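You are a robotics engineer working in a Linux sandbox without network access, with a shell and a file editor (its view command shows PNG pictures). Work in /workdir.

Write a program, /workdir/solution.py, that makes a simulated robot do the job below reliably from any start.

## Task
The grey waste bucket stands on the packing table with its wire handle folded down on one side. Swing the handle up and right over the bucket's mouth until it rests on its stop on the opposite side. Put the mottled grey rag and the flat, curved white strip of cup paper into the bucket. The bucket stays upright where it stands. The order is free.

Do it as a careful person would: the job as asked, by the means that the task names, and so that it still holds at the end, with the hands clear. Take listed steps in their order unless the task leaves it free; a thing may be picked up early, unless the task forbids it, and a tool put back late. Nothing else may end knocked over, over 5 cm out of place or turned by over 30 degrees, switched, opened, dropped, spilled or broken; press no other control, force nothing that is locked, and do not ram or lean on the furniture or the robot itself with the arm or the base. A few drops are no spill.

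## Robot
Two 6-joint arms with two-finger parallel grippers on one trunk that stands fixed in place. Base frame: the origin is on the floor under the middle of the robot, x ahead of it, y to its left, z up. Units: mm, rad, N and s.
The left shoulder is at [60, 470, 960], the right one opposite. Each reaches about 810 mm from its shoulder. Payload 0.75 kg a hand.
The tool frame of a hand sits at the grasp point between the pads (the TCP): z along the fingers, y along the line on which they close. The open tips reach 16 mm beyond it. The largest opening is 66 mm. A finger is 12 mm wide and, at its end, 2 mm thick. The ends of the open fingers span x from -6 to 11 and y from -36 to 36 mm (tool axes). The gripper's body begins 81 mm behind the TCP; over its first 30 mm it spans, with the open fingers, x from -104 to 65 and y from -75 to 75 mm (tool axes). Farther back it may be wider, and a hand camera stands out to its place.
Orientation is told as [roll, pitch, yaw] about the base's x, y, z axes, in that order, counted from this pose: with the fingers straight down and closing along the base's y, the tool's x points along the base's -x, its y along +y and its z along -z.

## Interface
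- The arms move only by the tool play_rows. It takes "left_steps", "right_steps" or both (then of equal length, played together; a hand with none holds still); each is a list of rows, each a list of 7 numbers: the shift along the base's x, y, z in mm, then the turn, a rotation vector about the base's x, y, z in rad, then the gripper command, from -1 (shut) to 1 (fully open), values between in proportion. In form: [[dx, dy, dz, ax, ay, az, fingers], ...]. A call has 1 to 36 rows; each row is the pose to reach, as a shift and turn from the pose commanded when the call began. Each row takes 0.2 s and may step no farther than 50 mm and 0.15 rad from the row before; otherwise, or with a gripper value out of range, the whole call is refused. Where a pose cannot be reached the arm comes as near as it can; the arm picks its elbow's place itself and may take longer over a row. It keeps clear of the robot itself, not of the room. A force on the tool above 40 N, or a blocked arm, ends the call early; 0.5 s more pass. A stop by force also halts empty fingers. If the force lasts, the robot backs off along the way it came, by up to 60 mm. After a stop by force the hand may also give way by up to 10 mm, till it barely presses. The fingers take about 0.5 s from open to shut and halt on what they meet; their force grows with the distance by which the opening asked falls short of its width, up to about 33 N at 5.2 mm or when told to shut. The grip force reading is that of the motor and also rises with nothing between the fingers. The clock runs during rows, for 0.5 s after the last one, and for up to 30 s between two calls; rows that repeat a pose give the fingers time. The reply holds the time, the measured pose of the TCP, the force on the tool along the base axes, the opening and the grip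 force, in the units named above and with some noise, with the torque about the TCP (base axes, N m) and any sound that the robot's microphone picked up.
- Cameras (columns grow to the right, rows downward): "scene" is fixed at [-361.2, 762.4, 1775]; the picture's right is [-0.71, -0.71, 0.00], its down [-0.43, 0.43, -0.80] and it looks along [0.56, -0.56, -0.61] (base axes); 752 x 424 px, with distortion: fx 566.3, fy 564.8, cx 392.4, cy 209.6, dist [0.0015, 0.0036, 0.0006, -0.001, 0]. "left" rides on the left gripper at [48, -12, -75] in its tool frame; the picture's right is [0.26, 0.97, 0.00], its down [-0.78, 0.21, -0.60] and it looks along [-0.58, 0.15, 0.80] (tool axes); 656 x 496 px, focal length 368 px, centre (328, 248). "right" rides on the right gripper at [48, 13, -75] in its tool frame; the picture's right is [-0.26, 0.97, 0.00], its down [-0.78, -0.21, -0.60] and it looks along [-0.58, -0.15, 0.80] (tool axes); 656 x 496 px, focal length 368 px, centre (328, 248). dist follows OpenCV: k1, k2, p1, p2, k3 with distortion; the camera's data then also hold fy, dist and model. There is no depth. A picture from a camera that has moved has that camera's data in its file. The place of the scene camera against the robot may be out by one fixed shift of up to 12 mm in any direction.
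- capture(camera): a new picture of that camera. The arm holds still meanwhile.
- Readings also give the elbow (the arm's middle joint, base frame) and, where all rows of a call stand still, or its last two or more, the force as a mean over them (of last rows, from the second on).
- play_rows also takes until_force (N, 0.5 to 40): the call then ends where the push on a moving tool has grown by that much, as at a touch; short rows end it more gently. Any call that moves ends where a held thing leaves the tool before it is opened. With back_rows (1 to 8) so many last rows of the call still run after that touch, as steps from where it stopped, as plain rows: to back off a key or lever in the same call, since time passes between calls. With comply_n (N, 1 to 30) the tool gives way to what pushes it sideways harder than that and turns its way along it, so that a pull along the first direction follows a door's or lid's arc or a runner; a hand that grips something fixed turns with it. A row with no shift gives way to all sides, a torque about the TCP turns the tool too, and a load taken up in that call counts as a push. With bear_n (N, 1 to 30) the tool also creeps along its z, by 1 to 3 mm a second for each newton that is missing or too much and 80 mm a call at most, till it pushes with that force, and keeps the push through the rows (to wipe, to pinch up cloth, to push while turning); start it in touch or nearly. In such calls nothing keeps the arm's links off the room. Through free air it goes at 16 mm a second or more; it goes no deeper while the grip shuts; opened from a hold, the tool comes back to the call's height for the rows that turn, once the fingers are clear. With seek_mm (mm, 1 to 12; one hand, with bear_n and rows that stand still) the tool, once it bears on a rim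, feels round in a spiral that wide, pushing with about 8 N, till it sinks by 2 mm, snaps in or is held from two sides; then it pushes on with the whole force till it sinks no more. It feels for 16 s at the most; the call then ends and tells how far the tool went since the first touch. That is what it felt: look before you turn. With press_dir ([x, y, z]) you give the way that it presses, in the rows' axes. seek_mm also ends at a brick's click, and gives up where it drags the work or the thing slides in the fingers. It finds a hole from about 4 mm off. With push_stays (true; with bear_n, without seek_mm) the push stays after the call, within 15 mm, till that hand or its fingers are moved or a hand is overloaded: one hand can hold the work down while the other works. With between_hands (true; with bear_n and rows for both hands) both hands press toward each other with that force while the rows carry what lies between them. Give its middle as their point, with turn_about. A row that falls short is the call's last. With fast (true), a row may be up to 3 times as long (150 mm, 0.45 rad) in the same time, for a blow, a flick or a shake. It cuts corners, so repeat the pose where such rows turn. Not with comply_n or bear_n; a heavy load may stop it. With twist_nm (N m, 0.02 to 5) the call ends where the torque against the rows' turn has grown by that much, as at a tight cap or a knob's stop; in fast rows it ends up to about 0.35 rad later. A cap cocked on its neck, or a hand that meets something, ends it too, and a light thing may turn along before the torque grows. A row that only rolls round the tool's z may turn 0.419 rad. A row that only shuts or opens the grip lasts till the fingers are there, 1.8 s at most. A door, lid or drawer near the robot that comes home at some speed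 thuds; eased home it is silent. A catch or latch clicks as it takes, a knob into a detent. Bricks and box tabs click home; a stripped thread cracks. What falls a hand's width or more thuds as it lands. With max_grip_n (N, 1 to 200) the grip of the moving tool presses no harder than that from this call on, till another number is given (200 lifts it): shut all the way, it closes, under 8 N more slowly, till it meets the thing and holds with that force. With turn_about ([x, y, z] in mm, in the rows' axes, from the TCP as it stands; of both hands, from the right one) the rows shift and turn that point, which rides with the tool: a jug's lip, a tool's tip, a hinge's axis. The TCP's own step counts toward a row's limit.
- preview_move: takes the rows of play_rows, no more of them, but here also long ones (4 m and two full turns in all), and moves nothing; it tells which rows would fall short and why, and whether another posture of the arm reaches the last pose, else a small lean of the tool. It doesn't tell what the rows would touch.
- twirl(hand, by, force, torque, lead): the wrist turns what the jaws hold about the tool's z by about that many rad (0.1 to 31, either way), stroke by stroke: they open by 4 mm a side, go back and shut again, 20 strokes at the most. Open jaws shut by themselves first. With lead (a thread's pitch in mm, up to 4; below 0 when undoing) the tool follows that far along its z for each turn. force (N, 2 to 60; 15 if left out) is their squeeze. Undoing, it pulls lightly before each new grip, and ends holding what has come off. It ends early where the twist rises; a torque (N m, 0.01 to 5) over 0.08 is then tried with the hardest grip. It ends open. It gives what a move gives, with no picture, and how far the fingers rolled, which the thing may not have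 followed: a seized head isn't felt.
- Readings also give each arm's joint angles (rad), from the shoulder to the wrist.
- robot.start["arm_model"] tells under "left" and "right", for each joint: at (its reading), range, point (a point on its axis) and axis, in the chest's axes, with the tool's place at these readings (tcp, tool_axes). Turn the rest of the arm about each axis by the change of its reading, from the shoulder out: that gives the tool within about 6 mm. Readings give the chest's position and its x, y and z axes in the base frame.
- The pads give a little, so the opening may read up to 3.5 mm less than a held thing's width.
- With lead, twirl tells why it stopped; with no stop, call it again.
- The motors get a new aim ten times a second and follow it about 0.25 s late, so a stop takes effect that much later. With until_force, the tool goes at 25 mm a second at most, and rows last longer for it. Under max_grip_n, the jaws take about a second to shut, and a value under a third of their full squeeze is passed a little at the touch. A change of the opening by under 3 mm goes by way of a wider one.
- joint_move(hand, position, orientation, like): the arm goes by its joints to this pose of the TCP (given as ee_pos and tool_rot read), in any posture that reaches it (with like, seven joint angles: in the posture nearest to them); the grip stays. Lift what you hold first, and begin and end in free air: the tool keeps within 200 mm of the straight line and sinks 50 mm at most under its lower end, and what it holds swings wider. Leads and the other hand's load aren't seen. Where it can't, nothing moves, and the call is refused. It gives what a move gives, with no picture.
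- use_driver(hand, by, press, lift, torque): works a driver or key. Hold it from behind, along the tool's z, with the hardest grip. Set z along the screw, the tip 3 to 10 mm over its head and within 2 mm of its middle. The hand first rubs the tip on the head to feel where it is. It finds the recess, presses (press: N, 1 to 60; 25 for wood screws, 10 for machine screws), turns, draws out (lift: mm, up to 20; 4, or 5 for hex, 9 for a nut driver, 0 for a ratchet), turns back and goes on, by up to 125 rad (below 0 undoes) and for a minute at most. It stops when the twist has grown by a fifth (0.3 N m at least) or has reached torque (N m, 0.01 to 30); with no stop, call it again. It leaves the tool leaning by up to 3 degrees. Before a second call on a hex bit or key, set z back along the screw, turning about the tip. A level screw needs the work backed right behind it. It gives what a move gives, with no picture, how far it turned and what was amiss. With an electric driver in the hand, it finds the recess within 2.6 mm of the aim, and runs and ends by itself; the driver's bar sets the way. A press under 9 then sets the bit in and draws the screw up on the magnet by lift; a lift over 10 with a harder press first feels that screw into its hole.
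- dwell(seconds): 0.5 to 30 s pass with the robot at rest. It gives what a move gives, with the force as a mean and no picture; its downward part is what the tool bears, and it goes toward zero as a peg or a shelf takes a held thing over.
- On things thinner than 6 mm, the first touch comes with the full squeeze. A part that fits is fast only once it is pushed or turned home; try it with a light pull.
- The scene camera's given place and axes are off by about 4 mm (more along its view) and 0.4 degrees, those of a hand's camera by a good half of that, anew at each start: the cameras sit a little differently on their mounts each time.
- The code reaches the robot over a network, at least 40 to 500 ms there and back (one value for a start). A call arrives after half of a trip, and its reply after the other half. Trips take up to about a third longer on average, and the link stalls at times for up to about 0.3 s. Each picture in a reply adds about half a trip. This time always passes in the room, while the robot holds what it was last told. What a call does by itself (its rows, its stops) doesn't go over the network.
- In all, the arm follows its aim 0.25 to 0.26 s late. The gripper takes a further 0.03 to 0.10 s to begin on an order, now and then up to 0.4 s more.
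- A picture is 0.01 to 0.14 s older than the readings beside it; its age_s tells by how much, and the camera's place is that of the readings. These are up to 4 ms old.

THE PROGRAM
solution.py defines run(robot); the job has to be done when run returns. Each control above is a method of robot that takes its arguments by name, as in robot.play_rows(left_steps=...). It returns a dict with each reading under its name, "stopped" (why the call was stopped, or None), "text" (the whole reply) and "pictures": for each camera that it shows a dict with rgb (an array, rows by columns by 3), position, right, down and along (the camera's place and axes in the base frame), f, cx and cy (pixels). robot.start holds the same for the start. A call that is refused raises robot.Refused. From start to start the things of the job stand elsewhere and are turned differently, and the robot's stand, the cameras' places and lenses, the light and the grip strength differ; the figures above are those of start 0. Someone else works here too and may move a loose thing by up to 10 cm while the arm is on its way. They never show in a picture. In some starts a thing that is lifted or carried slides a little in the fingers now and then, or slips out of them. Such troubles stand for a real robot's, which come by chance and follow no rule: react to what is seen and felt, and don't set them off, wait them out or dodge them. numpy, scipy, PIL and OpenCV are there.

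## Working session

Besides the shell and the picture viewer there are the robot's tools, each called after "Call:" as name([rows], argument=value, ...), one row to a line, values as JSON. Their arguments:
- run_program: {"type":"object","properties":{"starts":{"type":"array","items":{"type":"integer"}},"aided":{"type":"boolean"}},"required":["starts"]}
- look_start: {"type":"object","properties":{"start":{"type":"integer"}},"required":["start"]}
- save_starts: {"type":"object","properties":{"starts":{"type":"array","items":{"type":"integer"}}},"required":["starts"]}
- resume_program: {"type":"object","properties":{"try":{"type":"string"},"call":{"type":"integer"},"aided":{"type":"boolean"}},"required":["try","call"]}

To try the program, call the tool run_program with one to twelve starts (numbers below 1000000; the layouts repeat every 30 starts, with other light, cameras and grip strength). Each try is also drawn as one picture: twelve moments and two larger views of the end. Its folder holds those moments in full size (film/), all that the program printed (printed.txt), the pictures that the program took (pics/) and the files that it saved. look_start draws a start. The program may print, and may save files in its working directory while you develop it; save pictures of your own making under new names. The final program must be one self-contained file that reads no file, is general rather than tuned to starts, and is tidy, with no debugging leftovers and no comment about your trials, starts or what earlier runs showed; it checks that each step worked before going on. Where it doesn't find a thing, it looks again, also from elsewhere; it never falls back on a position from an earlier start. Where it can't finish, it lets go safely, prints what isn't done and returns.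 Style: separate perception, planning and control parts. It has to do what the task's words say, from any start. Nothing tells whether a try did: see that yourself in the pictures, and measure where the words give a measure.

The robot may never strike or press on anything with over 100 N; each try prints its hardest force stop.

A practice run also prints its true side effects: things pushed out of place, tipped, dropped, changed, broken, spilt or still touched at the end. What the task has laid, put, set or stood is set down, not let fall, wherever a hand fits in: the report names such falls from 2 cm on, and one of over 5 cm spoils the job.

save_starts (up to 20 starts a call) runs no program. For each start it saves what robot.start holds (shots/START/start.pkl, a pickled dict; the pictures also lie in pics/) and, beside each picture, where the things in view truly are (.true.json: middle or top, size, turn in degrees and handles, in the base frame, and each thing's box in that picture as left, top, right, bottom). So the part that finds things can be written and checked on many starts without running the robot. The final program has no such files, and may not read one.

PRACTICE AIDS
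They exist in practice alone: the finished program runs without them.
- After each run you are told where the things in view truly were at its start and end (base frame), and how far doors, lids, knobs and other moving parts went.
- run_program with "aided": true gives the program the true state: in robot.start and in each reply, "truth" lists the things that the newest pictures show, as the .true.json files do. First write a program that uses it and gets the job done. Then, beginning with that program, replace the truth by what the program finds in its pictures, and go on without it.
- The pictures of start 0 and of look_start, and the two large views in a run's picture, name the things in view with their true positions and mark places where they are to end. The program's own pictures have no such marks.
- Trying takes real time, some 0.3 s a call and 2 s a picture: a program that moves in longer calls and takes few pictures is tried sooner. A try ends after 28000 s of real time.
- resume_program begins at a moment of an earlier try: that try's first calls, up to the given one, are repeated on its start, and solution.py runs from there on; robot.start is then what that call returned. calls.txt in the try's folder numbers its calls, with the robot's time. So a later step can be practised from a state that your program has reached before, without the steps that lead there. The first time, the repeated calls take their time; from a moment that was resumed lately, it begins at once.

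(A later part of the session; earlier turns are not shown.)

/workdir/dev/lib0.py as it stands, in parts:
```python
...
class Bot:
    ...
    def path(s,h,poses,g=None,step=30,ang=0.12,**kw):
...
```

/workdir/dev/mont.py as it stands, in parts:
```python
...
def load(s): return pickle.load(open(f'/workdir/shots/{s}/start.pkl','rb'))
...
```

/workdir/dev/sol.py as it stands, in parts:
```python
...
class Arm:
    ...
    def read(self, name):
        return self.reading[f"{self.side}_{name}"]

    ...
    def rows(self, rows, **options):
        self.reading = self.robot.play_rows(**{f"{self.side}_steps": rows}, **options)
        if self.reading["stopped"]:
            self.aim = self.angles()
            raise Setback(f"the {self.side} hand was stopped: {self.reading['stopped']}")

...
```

```bash
cd /workdir && cat dev/parts/d_arm.py dev/parts/e_job.py
```

```text
# =============================================================================
# Control
# =============================================================================


class Setback(Exception):
    """A step did not work out."""


JOINT_PLAY = np.array([6, 38, 16, 5, 7, 5]) * 1e-3    # how far an aim must reverse before its joint follows


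class Arm:
    """One arm. It corrects its readings by what it has seen, and leads each joint by that joint's lag."""

    def __init__(self, robot, side):
        self.robot, self.side = robot, side
        self.reading = robot.start
        self.calibration = Calibration(side)
        self.aim = self.angles()                 # what the motors were last told
        self.sense = np.zeros(6)                 # the way in which each joint was last driven
        self.opening = FULL_OPENING
        self.parked = True

    # ---- sensing

    def read(self, name):
        return self.reading[f"{self.side}_{name}"]

    def read_pose(self):
        return Pose(np.array(self.read("ee_pos"), float),
                    Rotation.from_euler("xyz", self.read("tool_rot")).as_matrix() @ DOWN)

    def angles(self):
        coarse = np.delete(self.read("joint angles"), 2) * JOINT_SIGN[self.side]
        fine = nearest_posture(self.side, self.read_pose(), coarse)
        return fine if fine is not None and np.abs(fine - coarse).max() < 0.01 else coarse

    def posture(self):
        return self.angles() + self.calibration.offsets

    def pose(self):
        return tool_pose(self.side, self.posture())

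    def look(self):
        picture = self.robot.capture(camera=self.side)["pictures"][self.side]
        is_open = self.opening == FULL_OPENING
        if is_open and len(self.calibration.fingers) < 7:
            self.calibration.note_fingers(picture, self.read_pose())
        view = View(picture, self.side if is_open else None)
        mount = (self.read_pose().inverse() @ view.frame).shifted(-self.calibration.finger_shift())
        view.frame = self.pose() @ mount
        if not is_open:
            view.blank(self.pose().place(finger_points(self.opening + 6)))
        return view

    def learn(self, bucket):
        """Calibrate on the bucket as just seen; gives its pose by the corrected readings."""
        seen = self.pose().inverse() @ bucket
        self.calibration.note_level(self.angles(), seen, HINGE_Z)
        return self.pose() @ seen

    # ---- moving

    def stops_to(self, goal, bucket):
        stops = None if goal is None else route(self.side, self.posture(), goal, bucket)
        if stops is None:
            raise Setback("there is no free way for the arm")
        self.parked = False
        return stops

    def travel(self, goal, bucket):
        """Go to a posture through free air."""
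        for q in self.stops_to(goal, bucket):
            aim = np.clip(q - self.calibration.offsets, JOINT_LOW + 0.02, JOINT_HIGH - 0.02)
            before, pose = self.posture(), tool_pose(self.side, aim)
            try:
                self.reading = self.robot.joint_move(
                    hand=self.side, position=pose.p.tolist(),
                    orientation=Rotation.from_matrix(pose.R @ DOWN).as_euler("xyz").tolist(),
                    like=np.insert(aim * JOINT_SIGN[self.side], 2, 0.0).tolist())
            except self.robot.Refused as refusal:
                raise Setback(f"a move was refused: {refusal}") from refusal
            self.aim, self.sense = aim, np.sign(q - before)
            if np.abs(self.posture() - q).max() > 0.15:
                self.aim = self.angles()
                raise Setback("the arm did not get through")

    def glide(self, goal, bucket):
        """Like travel, but slowly, for carrying."""
        for q in self.stops_to(goal, bucket):
            start = self.posture()
            count = 2 + int(np.abs(q - start).max() / 0.09 + np.linalg.norm(tool_pose(self.side, q).p - self.pose().p) / 60)
            self.follow([tool_pose(self.side, between) for between in np.linspace(start, q, count)[1:]])

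    def park(self, bucket):
        if not self.parked:
            self.travel(REST, bucket)
            self.parked = True

    def rows(self, rows, **options):
        self.reading = self.robot.play_rows(**{f"{self.side}_steps": rows}, **options)
        if self.reading["stopped"]:
            self.aim = self.angles()
            raise Setback(f"the {self.side} hand was stopped: {self.reading['stopped']}")

    def play(self, aims, openings):
        """Send the motors through these postures."""
        steps, last, opening = [], tool_pose(self.side, self.aim), self.opening
        origin = last
        for aim, following in zip(aims, openings):
            line = last.line_to(tool_pose(self.side, aim), 45, 0.14)
            steps += zip(line, np.linspace(opening, following, len(line) + 1)[1:])
            last, opening = line[-1], following
        for first in range(0, len(steps), 36):
            batch = steps[first:first + 36]
            self.rows([[*map(float, pose.p - origin.p), *map(float, turn_vector(pose.R @ origin.R.T)),
                        float(2 * width / FULL_OPENING - 1)] for pose, width in batch])
            origin, self.opening = batch[-1]
        self.aim = aims[-1]

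    def follow(self, poses, openings=None):
        """Take the tool through these poses, with these openings of the fingers."""
        q = self.posture()
        path = track(self.side, poses, q)
        if path is None:
            raise Setback("a pose is out of reach")
        lag, aims = q - self.aim, []
        for target in path:
            moving = np.abs(target - q) > 0.0012
            sense = np.where(moving, np.sign(target - q), self.sense)
            lag = lag - (sense - self.sense) * JOINT_PLAY / 2
            q, self.sense = np.where(moving, target, q), sense
            aims.append(q - lag)
        self.play(aims, [self.opening] * len(aims) if openings is None else openings)

    def move(self, pose, step=15.0):
        self.follow(self.pose().line_to(pose, step))

    def creep(self, point, goal, step=4.0):
        """Bring a point of the tool to the goal by a pure shift, which spares the wrist any reversal."""
        pose = self.pose()
        self.move(pose.shifted(goal - pose.place(point)), step)

    def grip(self, opening, rows=3, **options):
        self.opening = opening
        self.rows([[0, 0, 0, 0, 0, 0, float(2 * opening / FULL_OPENING - 1)]] * rows, **options)

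    def pinch(self):
        """Press the open fingertips lightly on the table and shut them there."""
        for opening, rows in ((FULL_OPENING, 6), (0.65 * FULL_OPENING, 2), (0.0, 3)):
            self.grip(opening, rows, bear_n=4, press_dir=[0, 0, -1])

    def holds_something(self):
        return self.read("opening") > 0.6
# hang: how far it dangles below the fingers; stray: how far off the bucket's axis it may be let go
Thing = namedtuple("Thing", "name find recheck holds hang stray")
RAG = Thing("rag", find_rag, recheck_rag, rag_holds, 140, 70)
PAPER = Thing("paper strip", find_paper, recheck_paper, paper_holds, 70, 35)

BUCKET_SPOTS = ((450, 50), (450, -130), (450, 200), (600, 50), (320, 50))
TABLE_SPOTS = ((320, 240), (320, -240), (280, 60), (280, -60), (330, 430), (330, -400), (500, 240), (500, -200))


class Job:
    def __init__(self, robot):
        self.arms = {side: Arm(robot, side) for side in SIDES}
        self.bucket = None
        self.spout = np.pi                       # its bearing in the bucket's frame
        self.last_seen = {}

    def use(self, side):
        """This arm, with the other one out of its way."""
        for arm in self.arms.values():
            if arm.side != side:
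                arm.park(self.bucket)
        return self.arms[side]

    def look_down(self, side, spot, distance, tried):
        arm = self.use(side)
        q = plan_look(side, spot, distance, self.bucket, arm.posture(), tried)
        arm.travel(q, self.bucket)
        tried.append(q)
        return arm.look()

    # ---- the bucket

    def find_bucket(self, sides):
        """Look down with these arms in turn, and go on until the bucket and its spout have been seen."""
        spots = itertools.cycle([np.array([*spot, HINGE_Z]) for spot in BUCKET_SPOTS])
        spot = next(spots) if self.bucket is None else self.bucket.p
        tried, best, hinge_line = {side: [] for side in SIDES}, 0.0, Y
        for count, side in enumerate(sides + SIDES * 4, 1):
            try:
                view = self.look_down(side, spot, 440, tried[side])
            except Setback:
                continue
            body = search_bucket(view)
            if body is None:
                spot = next(spots)
                continue
            body, sure = find_spout(view, body)
            if sure > 0.3:
                body, _ = fit_bucket(view, body.spun(np.pi - self.spout), self.spout, doubt(0.012, 2), pivot=body.p)
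            body = self.arms[side].learn(body)
            if sure > best:
                best, hinge_line = sure, body.R[:, 1]
            spot = np.array([*body.p[:2], HINGE_Z])
            self.bucket = Pose(spot, axes_from(Z, hinge_line))
            note('over', side, body.p, 'spout %.2f' % sure, self.arms[side].calibration.offsets * 1000, B=self.bucket)
            if count >= len(sides) and best > 0.3:
                return view
        raise Setback("the bucket was not found")

    def sight_bucket(self, arm, spread, swing=None, touching=False):
        """Bring the bucket's pose up to date from close by; gives the view and the pose in it."""
        view = arm.look()
        pose, sure = fit_bucket(view, self.bucket, self.spout, spread, swing, arm.pose().p)
        if sure < GOOD_FIT:
            pose, sure = fit_bucket(view, self.bucket, self.spout, doubt(0.03, 14), swing, arm.pose().p)
        if sure < GOOD_FIT:
            raise Setback("the bucket is not where it was")
        self.bucket = pose if touching else arm.learn(pose)
        note('sight', '%.2f' % sure, 'h %.2f/%.2f' % (handle_support(view, pose, FIRST_STOP), handle_support(view, pose, LAST_STOP)), B=self.bucket)
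        return view, pose

    # ---- the handle

    def handle_rests(self, arm, stop, spread):
        """Whether the hand, hovering on that side, sees the handle on that stop."""
        view, pose = self.sight_bucket(arm, spread)
        return handle_support(view, pose, stop) > 0.4

    def scoop_handle(self, arm, scoop):
        arm.move(self.bucket @ scoop.pose(*CLOSE_BY), 8)
        self.sight_bucket(arm, doubt(0.012, 2.5), FIRST_STOP)
        arm.move(self.bucket @ scoop.pose(*UNDER_WIRE[0]), 6)
        for station in UNDER_WIRE[1:]:
            arm.creep(scoop.tip, self.bucket.place(scoop.spot(*station)))
            self.sight_bucket(arm, doubt(0.008, 1.5), FIRST_STOP)
        for station in PAST_RIM:
            arm.creep(scoop.tip, self.bucket.place(scoop.spot(*station)), 3)
            t = self.bucket.local(arm.pose().place(scoop.tip)); note('   tip', station, np.array([np.hypot(*t[:2]), t[2]]))
        view, pose = self.sight_bucket(arm, doubt(0.012, 2.5), touching=True)
        if handle_support(view, pose, FIRST_STOP) > 0.35:
            raise Setback("the wire slipped off the finger")

    def crank_handle(self, arm, swing):
        self.scoop_handle(arm, swing.lift)
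        for part in np.array_split(CARRY, 4):
            poses, openings = zip(*map(swing.carry, part))
            arm.follow([self.bucket @ pose for pose in poses], openings)
            note('   carry', np.degrees(part[-1]), self.bucket.local(arm.pose().p) - poses[-1].p, snap=arm)
        self.sight_bucket(arm, doubt(0.02, 5), touching=True)
        for station in DOWN_TO_STOP:
            arm.creep(swing.land.tip, self.bucket.place(swing.land.spot(*station)))
        arm.move(self.bucket @ swing.land.pose(*HOVER))

    def swing_handle(self):
        for attempt in range(6):
            choices = plan_swings(self.bucket)
            if not choices:
                raise Setback("the handle is out of reach")
            side, swing, q = choices[0]
            note('swing', side, swing.hinge, np.degrees([*swing.along, swing.lift.slant, swing.land.slant]))
            arm = self.use(side)
            try:
                arm.travel(q, self.bucket)
                if self.handle_rests(arm, FIRST_STOP, doubt(0.025, 8)):
                    self.crank_handle(arm, swing)
                else:
                    arm.travel(nearest_posture(side, self.bucket @ swing.land.pose(*HOVER), q), self.bucket)
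                if self.handle_rests(arm, LAST_STOP, doubt(0.015, 4)):
                    return
                raise Setback("the handle is not on its far stop")
            except Setback as setback:
                print(f"Handle: {setback}; trying again.")
                self.withdraw(arm)
                self.find_bucket((side,))
        raise Setback("the handle would not stay on the finger")

    def withdraw(self, arm):
        """Let go and draw the hand back along its fingers until it is in free air."""
        arm.grip(FULL_OPENING)
        for _ in range(5):
            if room_in_air(arm.side, arm.posture(), self.bucket) > 20:
                return
            arm.move(backed(arm.pose(), 40).shifted(8 * Z))

    # ---- the rag and the paper

    def search_table(self, thing):
        """The arm that is to fetch the thing, and how the thing lies."""
        spots = [np.array([*spot, TABLE_Z]) for spot in TABLE_SPOTS]
        if thing.name in self.last_seen:
            spots.sort(key=lambda spot: np.linalg.norm(spot - self.last_seen[thing.name]))
        for spot in spots:
            side = "left" if spot[1] > 0 else "right"
            try:
                table = TableMap(self.look_down(side, spot, 560, []), self.bucket, spot)
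            except Setback:
                continue
            found = {other.name: other.find(table) for other in (RAG, PAPER)}
            self.last_seen.update({name: lying.pose.p for name, lying in found.items() if lying})
            if found[thing.name]:
                return self.arms[side], found[thing.name]
        raise Setback(f"the {thing.name} was not found")

    def pick_up(self, arm, thing, lying):
        plan = plan_pick(arm.side, thing.holds(lying), lying, self.bucket)
        if plan is None:
            raise Setback(f"there is no room to grasp the {thing.name}")
        grasp, above = plan
        hold = lying.pose.inverse() @ grasp
        note('pick', thing.name, lying.pose.p, grasp.p, grasp.R[:, 2], grasp.R[:, 1])
        arm.travel(above, self.bucket)
        for back in (90, 40, 14):
            pose = thing.recheck(arm.look(), self.bucket, lying, grasp.p)
            if pose is None:
                raise Setback(f"the {thing.name} has been moved")
            lying, grasp = lying._replace(pose=pose), pose @ hold
            arm.move(backed(grasp, back), 15 if back > 20 else 6)
            note('   down', back, pose.p, grasp.local(arm.pose().p))
        arm.creep(np.zeros(3), backed(grasp, 5).p)
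        note('   down', grasp.local(arm.pose().p))
        arm.pinch()
        note('   pinch', grasp.local(arm.pose().p), arm.read('opening'), snap=arm)
        arm.move(backed(arm.pose(), APPROACH), 20)
        note('   lifted', arm.read('opening'), snap=arm)
        if not arm.holds_something():
            raise Setback(f"the fingers missed the {thing.name}")

    def lay_in(self, arm, thing):
        pose = arm.pose()
        rise = [pose.shifted(up * Z) for up in np.arange(25, HINGE_Z + RIM_TOP + thing.hang + 40 - pose.p[2], 25)]
        while rise and track(arm.side, rise, arm.posture()) is None:
            rise.pop()
        arm.follow(rise)
        arm.glide(plan_look(arm.side, self.bucket.p, 400, self.bucket, arm.posture(), steepness=0.1), self.bucket)
        note('   carrying', arm.read('opening'), arm.pose().p)
        try: self.sight_bucket(arm, doubt(0.02, 7))
        except Setback: note('NO SIGHT')
        plan = plan_stow(arm.side, self.bucket, arm.posture(), thing.hang, thing.stray)
        if plan is None:
            raise Setback("the bucket's mouth is out of reach")
        poses, entry = plan
        arm.glide(entry, self.bucket)
        arm.move(poses[1])
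        arm.follow(poses[1:])
        note('   deep', poses[-1].p, arm.pose().p, arm.read('opening'), snap=arm)
        arm.grip(FULL_OPENING, 5)
        arm.follow(poses[:0:-2] + poses[1].line_to(poses[0], 30))

    def put_away(self, thing):
        for attempt in range(5):
            arm, lying = self.search_table(thing)
            try:
                self.pick_up(arm, thing, lying)
                self.lay_in(arm, thing)
                self.find_bucket(("left",))
                return
            except Setback as setback:
                print(f"{thing.name.capitalize()}: {setback}; trying again.")
                self.withdraw(arm)
        raise Setback(f"the {thing.name} could not be held")


def run(robot):
    job = Job(robot)
    job.find_bucket(("left", "left", "right", "right"))
    job.swing_handle()
    job.put_away(RAG)
    job.put_away(PAPER)
    for arm in job.arms.values():
        arm.park(job.bucket)
```

```bash
cd /workdir && cat dev/rec.py dev/data.py dev/geo.py dev/sheet.py; cat runs/009_start1/o.txt; ls runs/009_start1 runs/009_start1/pics
```

```text
import pickle, numpy as np
class Rec:
    """wraps the robot, records replies, keeps the truth"""
    def __init__(s,r):
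        s._r=r; s.start=r.start; s.Refused=r.Refused; s.truth={}; s.log=[]; s.last=r.start; s.tag=''; s._note(r.start); s.n=0
    def _note(s,rep):
        for t in rep.get('truth',[]) or []: s.truth[t['name']]=t
        s.fresh={t['name']:t for t in rep.get('truth',[]) or []}
    def __getattr__(s,name):
        f=getattr(s._r,name)
        def g(**k):
            rep=f(**k); s._note(rep); s.n+=1
            if 'left_ee_pos' in rep: s.last=rep
            s.log.append(dict(n=s.n,call=name,args=k,tag=s.tag,rep=dict(rep),last={a:b for a,b in s.last.items() if a not in('pictures','truth')},truth=dict(s.truth)))
            return rep
        return g
    def save(s): pickle.dump(s.log,open('log.pkl','wb'))
from sol import *
import pickle,glob
np.set_printoptions(precision=1,suppress=True,linewidth=170)
def bpose(b): return Pose(np.array([*b['centre'][:2],995.]),about_z(np.radians(b['yaw'])-np.pi/2))
def rpose(l,h): return Pose(np.array(l[h+'_ee_pos'],float),Rotation.from_euler('xyz',l[h+'_tool_rot']).as_matrix()@DOWN)
def shots(run):
    out=[]
    for l in pickle.load(open(f'/workdir/runs/{run}/log.pkl','rb')):
        if 'call' in l:
            if l['call']!='capture' or l['args']['camera']=='scene': continue
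            h=l['args']['camera']; pic=l['rep']['pictures'][h]; tool=rpose(l['last'],h)
        else: h=l['h']; pic=l['pic']; tool=Pose(*l['pose'])
        T=l['truth']; now=T.get('waste bucket handle',{}).get('now',93)
        out.append(dict(run=run,tag=l['tag'],side=h,pic=pic,tool=tool,B=bpose(T['waste bucket']) if 'waste bucket' in T else None,swing=np.radians(90-now),truth=T,n=l.get('n')))
    return out
def ring(r,z,a): return np.stack([r*np.cos(a),r*np.sin(a),z+0*a],-1)
def draw(v,curves,sc=1.0,gam=.7,text=''):
    im=cv2.resize((255*(v.rgb[...,::-1]/255)**gam).astype(np.uint8),None,fx=sc,fy=sc,interpolation=cv2.INTER_CUBIC)
    for P,col in curves:
        for u in v.project(P):
            if np.abs(u).max()<2000: cv2.circle(im,tuple(np.round(((u+.5)*sc-.5)*8).astype(int)),8,col,-1,cv2.LINE_AA,3)
    cv2.putText(im,text,(4,16),0,.5,(0,255,255)); return im
def grid(ims,cols,path='/workdir/v/a.png'):
    H=max(i.shape[0] for i in ims); W=max(i.shape[1] for i in ims); ims=[np.pad(i,((0,H-i.shape[0]),(0,W-i.shape[1]),(0,0))) for i in ims]
    while len(ims)%cols: ims.append(0*ims[0])
    cv2.imwrite(path,np.vstack([np.hstack(ims[i:i+cols]) for i in range(0,len(ims),cols)]))
import numpy as np, cv2, json, pickle
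from lib0 import *
def loadpic(path):
    d=json.load(open(path[:-4]+'.json')); d={k:(np.array(v) if isinstance(v,list) else v) for k,v in d.items()}
    d['rgb']=cv2.imread(path)[...,::-1].copy(); return d
def camR(p): return np.column_stack([p['right'],p['down'],p['along']])
def proj(p,X):
    q=(np.atleast_2d(X)-p['position'])@camR(p); x=q[:,0]/q[:,2]; y=q[:,1]/q[:,2]
    if 'dist' in p:
        k1,k2,p1,p2,k3=p['dist']; r=x*x+y*y; s=1+k1*r+k2*r*r+k3*r**3
        x,y=x*s+2*p1*x*y+p2*(r+2*x*x), y*s+p1*(r+2*y*y)+2*p2*x*y
    return np.column_stack([p['f']*x+p['cx'],p.get('fy',p['f'])*y+p['cy']])
def ray(p,uv):
    uv=np.atleast_2d(uv).astype(float)
    d=np.column_stack([(uv[:,0]-p['cx'])/p['f'],(uv[:,1]-p['cy'])/p.get('fy',p['f']),np.ones(len(uv))])
    return d@camR(p).T
def hit(p,uv,z):
    d=ray(p,uv); return p['position']+d*((z-p['position'][2])/d[:,2])[:,None]
def truth(s): return {x['name']:x for c in('left','right','scene') for x in json.load(open(f'/workdir/shots/{s}/pics/000_{c}.true.json'))['things']}
def start(s): return pickle.load(open(f'/workdir/shots/{s}/start.pkl','rb'))
import sys, cv2, numpy as np, glob, os
# usage: sheet.py out cols scale files...
out,cols,sc=sys.argv[1],int(sys.argv[2]),float(sys.argv[3])
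ims=[]
for f in sys.argv[4:]:
    im=cv2.imread(f); h,w=im.shape[:2]
    W,H=int(656*sc),int(496*sc); k=min(W/w,H/h)
    im=cv2.resize(im,(int(w*k),int(h*k)),interpolation=cv2.INTER_AREA if k<1 else cv2.INTER_CUBIC)
    c=np.zeros((H,W,3),np.uint8); c[:im.shape[0],:im.shape[1]]=im
    cv2.putText(c,os.path.basename(f)[:-4],(4,16),0,0.5,(0,255,255),1); ims.append(c)
while len(ims)%cols: ims.append(np.zeros_like(ims[0]))
cv2.imwrite(out,np.vstack([np.hstack(ims[i:i+cols]) for i in range(0,len(ims),cols)]))
2 3s over left [481.7 101.  992.9] spout 0.71 [-0.  -1.4  1.  24.2 33.1  2.2]  T [484.0, 94.0] 6.0/0 h-3 err [-2.3  7.   0. ] -1.6
4 8s over left [491.2 113.5 993.5] spout 0.70 [  0.   -3.2  -0.4  77.5  13.7 -47.3]  T [484.0, 94.0] 6.0/0 h-3 err [ 7.2 19.5  0. ] -1.6
7 14s over right [472.7  72.2 992.7] spout 0.72 [  0.  -11.2  -6.  -19.2   8.7  -7.8]  T [484.0, 94.0] 6.0/0 h-3 err [-11.3 -21.8   0. ] 0.3
9 20s over right [478.1  68.7 990.1] spout 0.32 [ -0.  -14.    2.1 -11.6  10.7 -22. ]  T [484.0, 94.0] 6.0/0 h-3 err [ -5.9 -25.3   0. ] 0.3
9 20s swing left -1 [40. 52. 48. 36.] 
12 29s sight 0.57 h 0.02/0.20  T [484.0, 94.0] 6.0/0 h-3 err [-10.5 -27.9   9.2] 0.9
15 33s sight 0.76 h 0.00/0.01  T [484.0, 94.0] 6.0/0 h-3 err [12.9  6.2 -0.7] 7.1
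15 33s PRINT Handle: the handle is not on its far stop; trying again. 
18 38s over left [494.1 109.1 992.5] spout 0.75 [ -0.   13.6 -15.5  78.6  12.9 -50.1]  T [484.0, 94.0] 6.0/0 h-3 err [10.1 15.1  0. ] 2.0
18 38s swing left -1 [40. 52. 40. 36.] 
20 44s sight 0.85 h 0.87/0.06  T [484.0, 94.0] 6.0/0 h-3 err [11.5 10.4 -0.7] 1.9
22 47s sight 0.83 h 0.95/0.03  T [484.0, 94.0] 6.0/0 h-3 err [11.1 11.2 -0.6] 2.6
25 51s sight 0.74 h 0.92/0.00  T [484.0, 94.0] 6.0/0 h-3 err [11.4 12.8 -0.2] 2.8
27 53s sight 0.79 h 0.90/0.00  T [484.0, 94.0] 6.0/0 h-3 err [11.  12.6 -0.2] 2.8
28 54s    tip (141, -13) [141.9 -12.9] 
29 55s    tip (141, -7) [140.9  -8.7] 
30 56s    tip (141, -1) [141.2  -3.5] 
31 58s    tip (141, 5) [141.3   4.3] 
32 59s    tip (141, 11) [140.7  12.1] 
33 60s    tip (140.5, 17) [140.2  17. ] 
34 61s    tip (139.5, 23) [140.1  23.3] 
35 63s    tip (135, 29) [137.1  29.8] 
36 63s sight 0.82 h 0.06/0.00  T [484.0, 94.0] 6.0/0 h20 err [11.4 12.8  0.2] 2.8
38 66s    carry 46.0 [-0.8  0.8  2.5]  T [487.0, 98.0] 5.0/0 h45
40 70s    carry 70.0 [-2.   0.6  2.9]  T [487.0, 98.0] 5.0/0 h67
42 73s    carry 103.0 [-0.2  0.6  1.3]  T [487.0, 98.0] 5.0/0 h87
44 76s    carry 136.0 [-0.7 -0.2  1.5]  T [487.0, 98.0] 5.0/0 h131
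45 76s sight 0.88 h 0.00/0.00  T [487.0, 98.0] 5.0/0 h131 err [11.4 12.7 -1.7] 4.0
52 86s sight 0.89 h 0.00/0.64  T [485.0, 95.0] 6.0/0 h183 err [11.8 13.2 -1. ] 1.4
57 96s pick rag [ 243.2 -232.3  750. ] [ 271.8 -222.2  766. ] [ 0.  0. -1.] [-0.7  0.7  0. ] 
60 101s    down 90 [ 243.2 -232.3  750. ] [  0.1  -0.1 -89.9] 
62 103s    down 40 [ 243.2 -232.3  750. ] [ -0.2  -0.5 -40. ] 
64 105s    down 14 [ 243.2 -232.3  750. ] [ -1.   -0.5 -14.8] 
65 107s    down [-0.1  0.  -5.2] 
69 117s    pinch [-0.3  0.3 -4.9] 3.8  T [485.0, 95.0] 6.0/0 h183
71 120s    lifted 2.0  T [485.0, 95.0] 6.0/0 h183
73 126s    carrying 2.0 [ 341.   -76.8 1191.2] 
74 126s NO SIGHT 
78 132s    deep [ 471.5   74.7 1051. ] [ 472.3   76.5 1044.1] 2.0  T [485.0, 95.0] 6.0/0 h183
83 143s over left [497.  112.3 990.7] spout 0.65 [  0.   11.8 -10.6  83.1  10.  -51.1]  T [485.0, 95.0] 6.0/0 h183 err [12.  17.3  0. ] 1.8
85 146s pick paper strip [289.1 314.4 752.3] [287.7 316.5 768.3] [ 0.  0. -1.] [-0.8 -0.6  0. ] 
88 150s    down 90 [289.6 312.4 750.5] [ -0.4   0.5 -89.9] 
90 152s    down 40 [290.1 311.2 750.4] [ -0.2  -0.7 -40.4] 
92 154s    down 14 [290.1 310.3 750. ] [  0.1   0.9 -13. ] 
93 155s    down [-0.7  0.1 -5.3] 
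95 159s PRINT Paper strip: the left hand was stopped: stopped in row 2 (left hand): the held thing left the tool; the commanded pose is now the measured one; trying again. 
102 168s pick paper strip [290.8 315.1 750. ] [289.4 317.3 766. ] [ 0.  0. -1.] [-0.8 -0.5  0. ] 
105 172s    down 90 [291.3 313.1 750.7] [ -1.8  -0.6 -88.5] 
107 174s    down 40 [291.3 311.7 750.5] [  2.6   1.1 -40.9] 
109 176s    down 14 [291.4 310.7 750.2] [ -1.4  -0.4 -13.1] 
110 177s    down [ 0.4 -0.4 -5.2] 
114 184s    pinch [ 1.4 -0.1  0.6] 1.5  T [485.0, 95.0] 6.0/0 h183
116 187s    lifted 1.5  T [485.0, 95.0] 6.0/0 h183
118 193s    carrying 1.5 [ 460.2  139.9 1299.2] 
119 193s NO SIGHT 
123 206s    deep [491.6 116.7 884. ] [494.4 109.8 884.8] 1.5  T [485.0, 95.0] 6.0/0 h183
127 214s over left [496.5 112.6 990.4] spout 0.65 [  0.   10.9  -9.8  83.1  10.5 -50.9]  T [485.0, 95.0] 6.0/0 h183 err [11.5 17.6  0. ] 2.0
runs/009_start1:
calls.txt
film
film.png
log.pkl
o.txt
pics
printed.txt
solution.py

runs/009_start1/pics:
000_left.json
000_left.png
000_right.json
000_right.png
000_scene.json
000_scene.png
002_left.json
002_left.png
005_left.json
005_left.png
009_right.json
009_right.png
012_right.json
012_right.png
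016_left.json
016_left.png
020_left.json
020_left.png
024_left.json
024_left.png
027_left.json
027_left.png
029_left.json
029_left.png
033_left.json
033_left.png
035_left.json
035_left.png
046_left.json
046_left.png
048_left.json
048_left.png
051_left.json
051_left.png
054_left.json
054_left.png
056_left.json
056_left.png
057_left.json
057_left.png
066_left.json
066_left.png
068_left.json
068_left.png
073_right.json
073_right.png
075_right.json
075_right.png
078_right.json
078_right.png
080_right.json
080_right.png
088_right.json
088_right.png
090_right.json
090_right.png
094_right.json
094_right.png
099_right.json
099_right.png
105_left.json
105_left.png
107_left.json
107_left.png
110_left.json
110_left.png
112_left.json
112_left.png
114_left.json
114_left.png
127_left.json
127_left.png
129_left.json
129_left.png
131_left.json
131_left.png
133_left.json
133_left.png
140_left.json
140_left.png
143_left.json
143_left.png
146_left.json
146_left.png
151_left.json
151_left.png
156_left.json
156_left.png
```

```bash
cd /workdir && cat runs/009_start2/o.txt; P=runs/009_start1/pics; python3 dev/sheet.py v/a.png 4 0.6 $P/088_right.png $P/090_right.png $P/094_right.png $P/099_right.png $P/105_left.png $P/140_left.png $P/143_left.png $P/146_left.png $P/151_left.png $P/156_left.png $P/133_left.png $P/114_left.png
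```

```text
2 2s over left [484.2 -25.1 992.8] spout 0.71 [  0.   -5.1  -2.9  -9.9   7.1 -10.5]  T [491.0, -23.0] -81.0/0 h-3 err [-6.8 -2.1  0. ] 0.1
4 8s over left [495.3 -17.3 992.7] spout 0.69 [  0.   -5.7   0.8  11.2  -5.  -25.5]  T [491.0, -23.0] -81.0/0 h-3 err [4.3 5.7 0. ] 0.1
7 13s over right [484.3 -26.7 993.1] spout 0.71 [  0.   -3.9  -1.3 -23.5  21.6  -6.7]  T [491.0, -23.0] -81.0/0 h-3 err [-6.7 -3.7  0. ] 0.1
9 18s over right [492.  -32.5 992.5] spout 0.59 [ -0.   -5.7  -0.6 -47.   13.2  12.9]  T [491.0, -23.0] -81.0/0 h-3 err [ 1.  -9.5  0. ] 0.1
9 18s swing right 1 [52. 40. 20. 64.] 
11 23s sight 0.71 h 0.66/0.09  T [491.0, -23.0] -81.0/0 h-3 err [ 3.3 -5.5  0.7] 0.2
13 26s sight 0.61 h 0.72/0.00  T [491.0, -23.0] -81.0/0 h-3 err [ 5.4 -7.1  1. ] -0.2
16 29s sight 0.55 h 0.60/0.00  T [491.0, -23.0] -81.0/0 h-3 err [ 6.  -7.6  0.9] -0.3
18 30s sight 0.57 h 0.60/0.00  T [491.0, -23.0] -81.0/0 h-3 err [ 6.9 -8.6  0.2] -0.3
19 31s    tip (141, -13) [140.4 -12.8] 
20 33s    tip (141, -7) [141.8  -8.1] 
21 34s    tip (141, -1) [141.1  -2. ] 
22 35s    tip (141, 5) [139.8   5.3] 
23 36s    tip (141, 11) [141.6  11.2] 
24 37s    tip (140.5, 17) [140.4  17. ] 
25 38s    tip (139.5, 23) [139.9  22.2] 
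26 39s    tip (135, 29) [134.8  27.1] 
27 39s sight 0.66 h 0.00/0.00  T [491.0, -23.0] -81.0/0 h16 err [ 6.5 -8.1 -0.8] -0.1
29 42s    carry 46.0 [-1.5  1.3 -1.1]  T [491.0, -23.0] -81.0/0 h46
31 46s    carry 70.0 [ 1.2  0.6 -0.3]  T [491.0, -23.0] -81.0/0 h69
33 48s    carry 103.0 [-1.1 -0.6  1.3]  T [491.0, -23.0] -81.0/0 h90
35 51s    carry 136.0 [-1.6  1.7 -3.1]  T [483.0, -21.0] -86.0/0 h145
36 51s sight 0.71 h 0.00/0.04  T [483.0, -21.0] -87.0/0 h145 err [  6.9 -11.    1.1] 6.3
43 59s sight 0.81 h 0.00/0.63  T [482.0, -21.0] -88.0/0 h183 err [ 3.4 -6.3  0.8] 7.2
49 69s pick rag [ 309.6 -271.6  750. ] [ 307.8 -273.8  766. ] [ 0.  0. -1.] [0.7 0.7 0. ] 
52 73s    down 90 [ 309.6 -271.6  750. ] [ -0.2   0.  -90.5] 
54 75s    down 40 [ 309.6 -271.6  750. ] [  0.7  -0.6 -40.7] 
56 76s    down 14 [ 309.6 -271.6  750. ] [ -0.3  -0.8 -13. ] 
57 78s    down [ 1.2  1.2 -4.9] 
61 87s    pinch [ 1.4  6.6 -1.7] 1.8  T [482.0, -21.0] -88.0/0 h183
63 90s    lifted 1.8  T [482.0, -21.0] -88.0/0 h183
65 96s    carrying 1.8 [ 377.4 -116.1 1274.5] 
66 96s NO SIGHT 
70 106s    deep [514.5   3.  944.8] [516.9   8.4 943.3] 1.8  T [482.0, -21.0] -88.0/0 h183
75 115s over left [483.  -16.5 992.9] spout 0.59 [  0.   -7.8   2.   12.   -2.9 -26.7]  T [482.0, -21.0] -88.0/0 h183 err [1.  4.5 0. ] 1.2
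77 118s pick paper strip [333.8 256.1 754.4] [328.7 263.9 770.4] [ 0.  0. -1.] [0.8 0.6 0. ] 
80 123s    down 90 [331.6 258.9 754.1] [  0.7   1.5 -90.6] 
82 124s    down 40 [333.2 258.  753.4] [ -0.5  -0.2 -40.6] 
84 126s    down 14 [333.8 257.5 752.4] [  1.   -0.6 -12.2] 
85 127s    down [-0.4  0.4 -5.1] 
87 130s PRINT Paper strip: the left hand was stopped: stopped in row 2 (left hand): the held thing left the tool; the commanded pose is now the measured one; trying again. 
94 140s pick paper strip [331.2 253.8 753.6] [326.4 261.7 769.6] [ 0.  0. -1.] [0.8 0.6 0. ] 
97 145s    down 90 [330.2 256.6 753.6] [  0.4   1.7 -91.2] 
99 146s    down 40 [331.4 256.2 753.6] [ -1.4  -0.7 -38.3] 
101 148s    down 14 [332.4 255.7 752.5] [  0.2  -0.5 -14.6] 
102 149s    down [ 0.5  0.1 -5.8] 
104 152s PRINT Paper strip: the left hand was stopped: stopped in row 2 (left hand): the held thing left the tool; the commanded pose is now the measured one; trying again. 
111 162s pick paper strip [329.1 253.4 754.3] [324.7 261.5 770.3] [ 0.  0. -1.] [0.9 0.5 0. ] 
114 167s    down 90 [327.3 256.8 754. ] [  0.    1.2 -91.7] 
116 168s    down 40 [329.2 255.8 752.7] [  0.2  -1.6 -40.4] 
118 170s    down 14 [330.  255.2 752.2] [  2.5  -1.2 -11.6] 
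119 171s    down [-1.7  1.  -5.8] 
121 173s PRINT Paper strip: the left hand was stopped: stopped in row 1 (left hand): the force on the tool passed its limit at 40 N (the readings are from after the stop); the commanded pose is now the measured one; trying again. 
128 182s pick paper strip [330.7 258.2 753.5] [326.4 266.5 769.5] [ 0.  0. -1.] [0.9 0.5 0. ] 
131 187s    down 90 [327.9 258.7 753.9] [ -1.7   0.2 -89.8] 
133 189s    down 40 [329.4 257.6 752.7] [  1.6  -0.9 -40.2] 
135 191s    down 14 [329.9 257.3 752.6] [  0.4   0.7 -14. ] 
136 192s    down [ 0.3 -0.3 -4.4] 
138 195s PRINT Paper strip: the left hand was stopped: stopped in row 2 (left hand): the held thing left the tool; the commanded pose is now the measured one; trying again. 
145 204s pick paper strip [328.2 256.3 754. ] [323.9 264.5 770. ] [ 0.  0. -1.] [0.9 0.5 0. ] 
148 209s    down 90 [324.7 256.7 753.9] [  0.7  -0.7 -90.5] 
150 211s    down 40 [326.3 255.6 753.1] [  0.6   0.3 -39.6] 
152 212s    down 14 [327.2 254.6 752.2] [ -0.7  -0.3 -13.4] 
153 213s    down [ 0.   0.7 -5.7] 
155 217s PRINT Paper strip: the left hand was stopped: stopped in row 2 (left hand): the held thing left the tool; the commanded pose is now the measured one; trying again. 
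160 223s Traceback (most recent call last):
  File "/workdir/dev/drive.py", line 16, in run
    try: sol.run(robot)
         ~~~~~~~^^^^^^^
  File "/workdir/dev/sol.py", line 1313, in run
    job.put_away(PAPER)
    ~~~~~~~~~~~~^^^^^^^
  File "/workdir/dev/sol.py", line 1305, in put_away
    raise Setback(f"the {thing.name} could not be held")
sol.Setback: the paper strip could not be held
 
```

View /workdir/v/a.png

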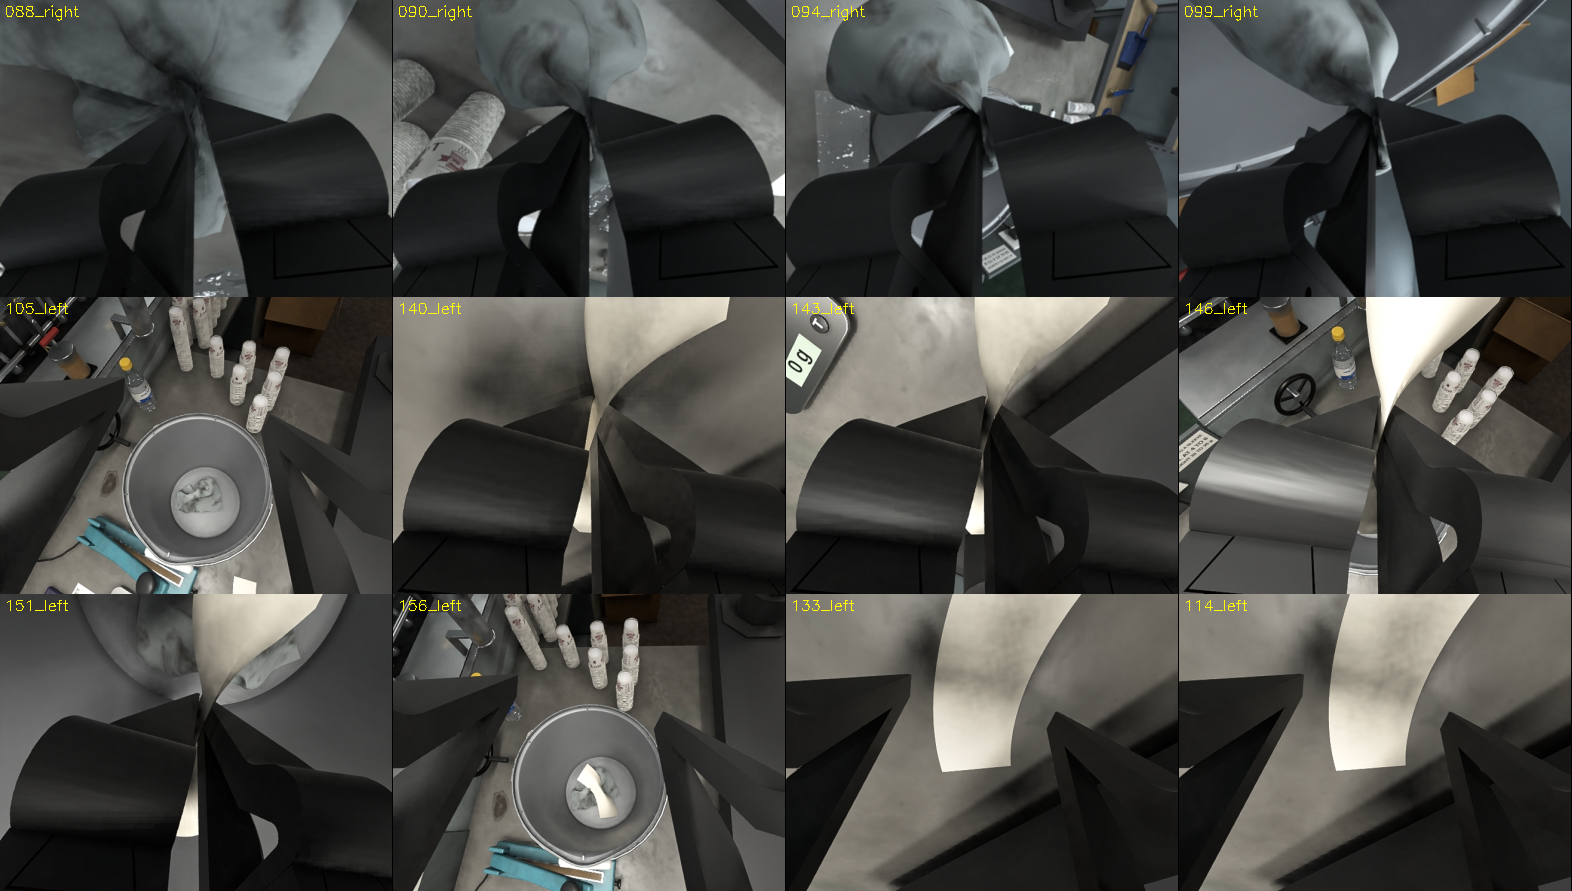

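```bash
cd /workdir/dev && cat > t17.py <<'E'
import pickle,sys,numpy as np
np.set_printoptions(precision=1,suppress=True,linewidth=170)
for run,ns in (('009_start1',list(range(65,70))+list(range(93,97))+list(range(110,116))),('009_start2',list(range(57,62))+list(range(85,89))+list(range(119,123)))):
    for l in pickle.load(open(f'/workdir/runs/{run}/log.pkl','rb')):
        if l['n'] in ns and l['call']=='play_rows':
            h='left' if 'left_steps' in l['args'] else 'right'; r=l['rep']; a=l['args']
            print(run[-1],l['n'],h,len(a[h+'_steps']),'%.2f'%a[h+'_steps'][-1][6],a.get('bear_n'),'t%.1f'%r['time'],np.array(r[h+'_ee_pos']),np.array(r[h+'_force']),r[h+'_opening'],r[h+'_grasp_force'],(r['stopped'] or '')[:70])
l=pickle.load(open(f'/workdir/runs/009_start2/log.pkl','rb'))[86]
print(l['rep']['text'][:900])
E
python3 t17.py; cat /workdir/runs/009_start2/printed.txt | tail -5; grep -n "bear_n" exp*.py | head
```

```text
1 65 right 3 1.00 None t106.6 [ 271.1 -221.   767. ] [4.1 1.7 8.8] 66.1 0.0 
1 66 right 6 1.00 4 t108.5 [ 271.1 -221.1  766.8] [ 2.3  1.2 11.3] 66.1 0.0 
1 67 right 2 0.30 4 t110.7 [ 271.2 -220.8  766.7] [ 0.2 -2.6 10.7] 42.1 1.2 
1 68 right 3 -1.00 4 t116.8 [ 271.1 -220.7  766.7] [ 0.5 -2.2 11.3] 3.8 5.0 
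1 93 left 3 1.00 None t155.1 [283.4 306.6 773.2] [ 1.3 -1.3  6.9] 66.2 0.1 
1 94 left 6 1.00 4 t156.9 [283.8 306.8 767.8] [ 0.9 -1.8 17.6] 66.2 0.0 
1 95 left 2 0.30 4 t158.6 [282.7 306.1 767.6] [ 3.1 -1.4 11.6] 46.1 0.4 stopped in row 2 (left hand): the held thing left the tool; the comman
1 96 left 3 1.00 None t160.1 [282.8 306.3 767.6] [-2.6  1.2  0.3] 65.8 0.0 
1 110 left 3 1.00 None t177.3 [285.8 306.4 773.3] [-6.9  6.2  5.9] 65.8 0.0 
1 111 left 6 1.00 4 t179.2 [286.6 305.6 767.7] [-6.5  7.7 17. ] 65.8 0.1 
1 112 left 2 0.30 4 t180.4 [282.7 302.6 767.7] [-10.4   1.3   4.3] 43.3 3.8 
1 113 left 3 -1.00 4 t183.9 [286.3 305.6 767.6] [-4.6  2.5  5.8] 1.5 27.8 
1 115 left 10 -1.00 None t186.9 [278.4 301.7 954.6] [ -0.8   1.1 -10. ] 1.5 27.1 
2 57 right 3 1.00 None t77.6 [ 305.  -267.2  770.7] [-7.5 -7.5  5.9] 65.9 0.0 
2 58 right 6 1.00 4 t79.4 [ 307.1 -265.3  767.7] [-4.9 -4.4 13.4] 65.9 0.0 
2 59 right 2 0.30 4 t85.1 [ 307.7 -264.2  767.7] [-5.2 -4.4 10.8] 43.4 0.9 
2 60 right 3 -1.00 4 t87.3 [ 308.8 -263.4  767.5] [-4.4 -3.9 11.3] 1.8 30.5 
2 85 left 2 1.00 None t127.2 [327.4 264.7 771.2] [-10.4   7.3   5.1] 65.8 0.0 
2 86 left 6 1.00 4 t129.0 [328.  264.1 766.3] [-8.3  5.1 14.8] 65.8 0.0 
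2 87 left 2 0.30 4 t130.3 [327.7 263.6 766.4] [ 3.5 -0.9  0.8] 45.6 0.0 stopped in row 2 (left hand): the held thing left the tool; the comman
2 88 left 3 1.00 None t131.7 [327.8 263.7 766.4] [ 1.4 -0.9  1.4] 65.5 0.1 
2 119 left 2 1.00 None t170.8 [325.4 262.  771.7] [-10.1   7.    4.8] 66.3 0.1 
2 120 left 6 1.00 4 t172.6 [326.2 261.3 766.4] [-8.3  6.2 14.6] 66.3 0.0 
2 121 left 2 0.30 4 t173.4 [326.8 261.1 766.2] [ 1.3  0.2 -0.2] 48.9 0.0 stopped in row 1 (left hand): the force on the tool passed its limit a
2 122 left 3 1.00 None t174.6 [326.5 260.8 766.2] [ 2.3 -1.2  0.5] 66.3 0.1 
time: 130.3
left_ee_pos: [327.7, 263.6, 766.4]
left_tool_rot: [-0.01, 0.007, -0.962]
left_force: [3.5, -0.9, 0.8]
left_mean force: [-8.23, 4.34, 10.18]
left_ft_torque: [0.12, 0.28, 0.02]
left_opening: 45.6
left_grasp_force: 0.0
left_joint angles: [0.653, 0.396, 0.0, 2.147, 0.014, 0.609, -0.321]
left_elbow: [197.0, 366.8, 1213.1]
right_ee_pos: [305.3, -460.2, 1152.0]
right_tool_rot: [0.049, 0.023, 0.03]
right_force: [-1.6, 0.9, -1.0]
right_mean force: [5.29, 0.14, 2.22]
right_ft_torque: [-0.03, 0.05, 0.0]
right_opening: 65.9
right_grasp_force: 0.1
right_joint angles: [0.0, -0.316, 0.0, 1.588, 0.052, 1.894, -0.014]
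right_elbow: [21.9, -470.4, 1264.9]
left joints allow a turn about the tool's z of: [2.618, -3.316]
chest position: [0.0, 0.0, 960.0]
chest axes: [[1.0, 0.0, 0.0], [0.0, 1.0, 0.0], [0.0, 0.0, 1.0]]
stopped in row 2 (left hand): the held thing left the tool; the commanded pose is
    ~~~~~~~~~~~~^^^^^^^
  File "/workdir/dev/sol.py", line 1305, in put_away
    raise Setback(f"the {thing.name} could not be held")
sol.Setback: the paper strip could not be held
```

```bash
cd /workdir && sed -n 82,92p runs/009_start2/calls.txt | cut -c1-200; cat > dev/exp4.py <<'E'
import sol, numpy as np
from sol import *
np.set_printoptions(precision=1,suppress=True,linewidth=170)
V=open('/workdir/dev/variant').read().split()
def run(robot):
    def go(rows,**k):
        r=robot.play_rows(left_steps=rows,**k)
        print(len(rows),rows[-1][2],rows[-1][6],k,'t%.1f'%r['time'],np.array(r['left_ee_pos']),np.array(r['left_force']),r['left_opening'],r['left_grasp_force'],(r['stopped'] or '')[25:60]); return r
    R=lambda g,n,z=0:[[0,0,z,0,0,0,g]]*n
    go(R(1,6),bear_n=4)
    if V[0]=='a':
        for g in (.7,.5,.3,0):
            go(R(g,1)); robot.capture(camera='left')
        go(R(-1,2))
    if V[0]=='b':
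        for i in range(3):
            if not go(R(-1,3),bear_n=4)['stopped']: break
    robot.capture(camera='left')
    go([[0,0,20*k,0,0,0,-1] for k in range(1,8)])
    robot.capture(camera='left')
E
echo a > dev/variant
cat > solution.py <<'E'
import sys
sys.path.insert(0,'/workdir/dev')
from exp4 import run
E
```

```text
82 124.5 s play_rows
83 124.6 s capture
84 126.3 s play_rows
85 127.2 s play_rows
86 129.0 s play_rows
87 130.3 s play_rows
88 131.7 s play_rows
89 133.0 s play_rows
90 134.4 s play_rows
91 135.7 s play_rows
92 137.1 s play_rows
```

Call:
resume_program(try="009_start2", call=85)

```text
start 2: the program ran to its end; ended at 138 s after 13 calls; force stops 0; side effects: blank is still touched; picture: runs/010_start2/film.png
truly, at the start (base frame, mm): waste bucket handle middle [360.0, -45.0, 988.0], turned to 93.0 degrees (shut 93.0, open -93.0); cotton rag middle [310.0, -270.0, 753.0], its own corners [[229.0, -219.0, 751.0], [257.0, -357.0, 751.0], [388.0, -318.0, 756.0], [361.0, -184.0, 752.0]], 93% lying open; waste bucket middle [491.0, -23.0, 883.0], turned -81.0 degrees; paper cup blank middle [330.0, 250.0, 750.0], its own corners [[267.0, 285.0, 750.0], [334.0, 178.0, 750.0], [389.0, 188.0, 750.0], [300.0, 330.0, 750.0]], 100% lying open; top cup middle [480.0, -420.0, 876.0], turned -90.0 degrees; top cup middle [475.0, -330.0, 876.0], turned -23.0 degrees; counted cup stack middle [480.0, -420.0, 823.0], turned -90.0 degrees; counted cup stack middle [475.0, -330.0, 823.0], turned -23.0 degrees; top cup middle [580.0, -415.0, 876.0], turned 111.0 degrees; top cup middle [485.0, -240.0, 876.0], turned 44.0 degrees; top cup middle [575.0, -320.0, 876.0], turned 178.0 degrees; counted cup stack middle [580.0, -415.0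, 823.0], turned 111.0 degrees; cup scale tare button middle [464.0, 365.0, 769.0], slid to -0.0 (shut 0.0, open 2.0); counted cup stack middle [485.0, -240.0, 823.0], turned 44.0 degrees
truly, at the end (base frame, mm): waste bucket handle middle [614.0, -15.0, 989.0], turned to -93.0 degrees (shut 93.0, open -93.0); cotton rag middle [534.0, -6.0, 775.0], its own corners [[518.0, -41.0, 755.0], [540.0, -14.0, 756.0], [570.0, -51.0, 755.0], [535.0, 59.0, 760.0]], 34% lying open; waste bucket middle [482.0, -21.0, 883.0], turned -88.0 degrees; paper cup blank middle [323.0, 250.0, 890.0], its own corners [[278.0, 285.0, 876.0], [316.0, 194.0, 871.0], [367.0, 181.0, 881.0], [289.0, 321.0, 891.0]], 60% lying open; sealer timer dial middle [464.0, 264.0, 771.0], turned to 105.0 degrees (shut 0.0, open 245.0); cup scale tare button middle [464.0, 365.0, 769.0], slid to -0.0 (shut 0.0, open 2.0); cup scale middle [550.0, 420.0, 759.0], turned -90.0 degrees; plastic sleeve middle [553.0, 125.0, 750.0], its own corners [[663.0, 78.0, 750.0], [663.0, 172.0, 750.0], [448.0, 173.0, 750.0], [448.0, 79.0, 750.0]], 100% lying open; sealer arm middle [635.0, 250.0, 880.0], turned to 24.0 degrees (shut 24.0, open 0.0); top cup middle [480.0, -420.0, 876.0], turned -90.0 degrees; heat sealer middle [635.0, 250.0, 791.0], turned -90.0 degrees; top cup middle [475.0, -330.0, 876.0], turned -23.0 degrees; counted cup stack middle [480.0, -420.0, 823.0], turned -90.0 degrees; plastic sleeve middle [547.0, 9.0, 750.0], its own corners [[658.0, -34.0, 750.0], [655.0, 59.0, 750.0], [440.0, 53.0, 750.0], [443.0, -41.0, 750.0]], 100% lying open; counted cup stack middle [475.0, -330.0, 823.0], turned -23.0 degrees; top cup middle [580.0, -415.0, 876.0], turned 111.0 degrees
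truly, parts that move: waste bucket handle turns from 93 (shut) to -93 (open) degrees: 93 at the start, -93 to 93 on the way, -93 at the end; cup scale tare button slides from 0 (shut) to 2 (open) mm: -0 at the start, -0 to -0 on the way, -0 at the end; sealer arm turns from 24 (shut) to 0 (open) degrees: 24 at the start, 24 to 24 on the way, 24 at the end; sealer timer dial turns from 0 (shut) to 245 (open) degrees: 105 at the start, 105 to 105 on the way, 105 at the end
6 0 1 {'bear_n': 4} t129.0 [328.1 264.2 765.9] [-8.5  6.5 14.1] 65.8 0.1 
1 0 0.7 {} t130.5 [327.7 263.4 766.2] [ 3.2 -2.2  1.5] 56.6 1.9 nd): the held thing left the tool; 
1 0 0.5 {} t131.5 [327.5 263.2 766.2] [ 1.7 -1.5  1.2] 50.0 0.6 nd): the held thing left the tool; 
1 0 0.3 {} t133.1 [327.5 263.2 766.2] [ 1.6 -0.9  0.4] 46.0 0.7 
1 0 0 {} t134.1 [327.4 263.2 766.2] [ 3.  -1.2  0.1] 31.6 1.1 
2 0 -1 {} t135.9 [327.2 263.2 766.2] [ 1.1 -1.5  1.1] 1.7 29.8 
7 140 -1 {} t138.0 [325.6 264.8 896.4] [-1.7  1.3 -9.9] 1.7 29.7
```

```bash
cd /workdir && python3 dev/sheet.py v/a.png 3 0.7 $(ls runs/010_start2/pics/*_left.png | tail -6)
```

```text
(no output)
```

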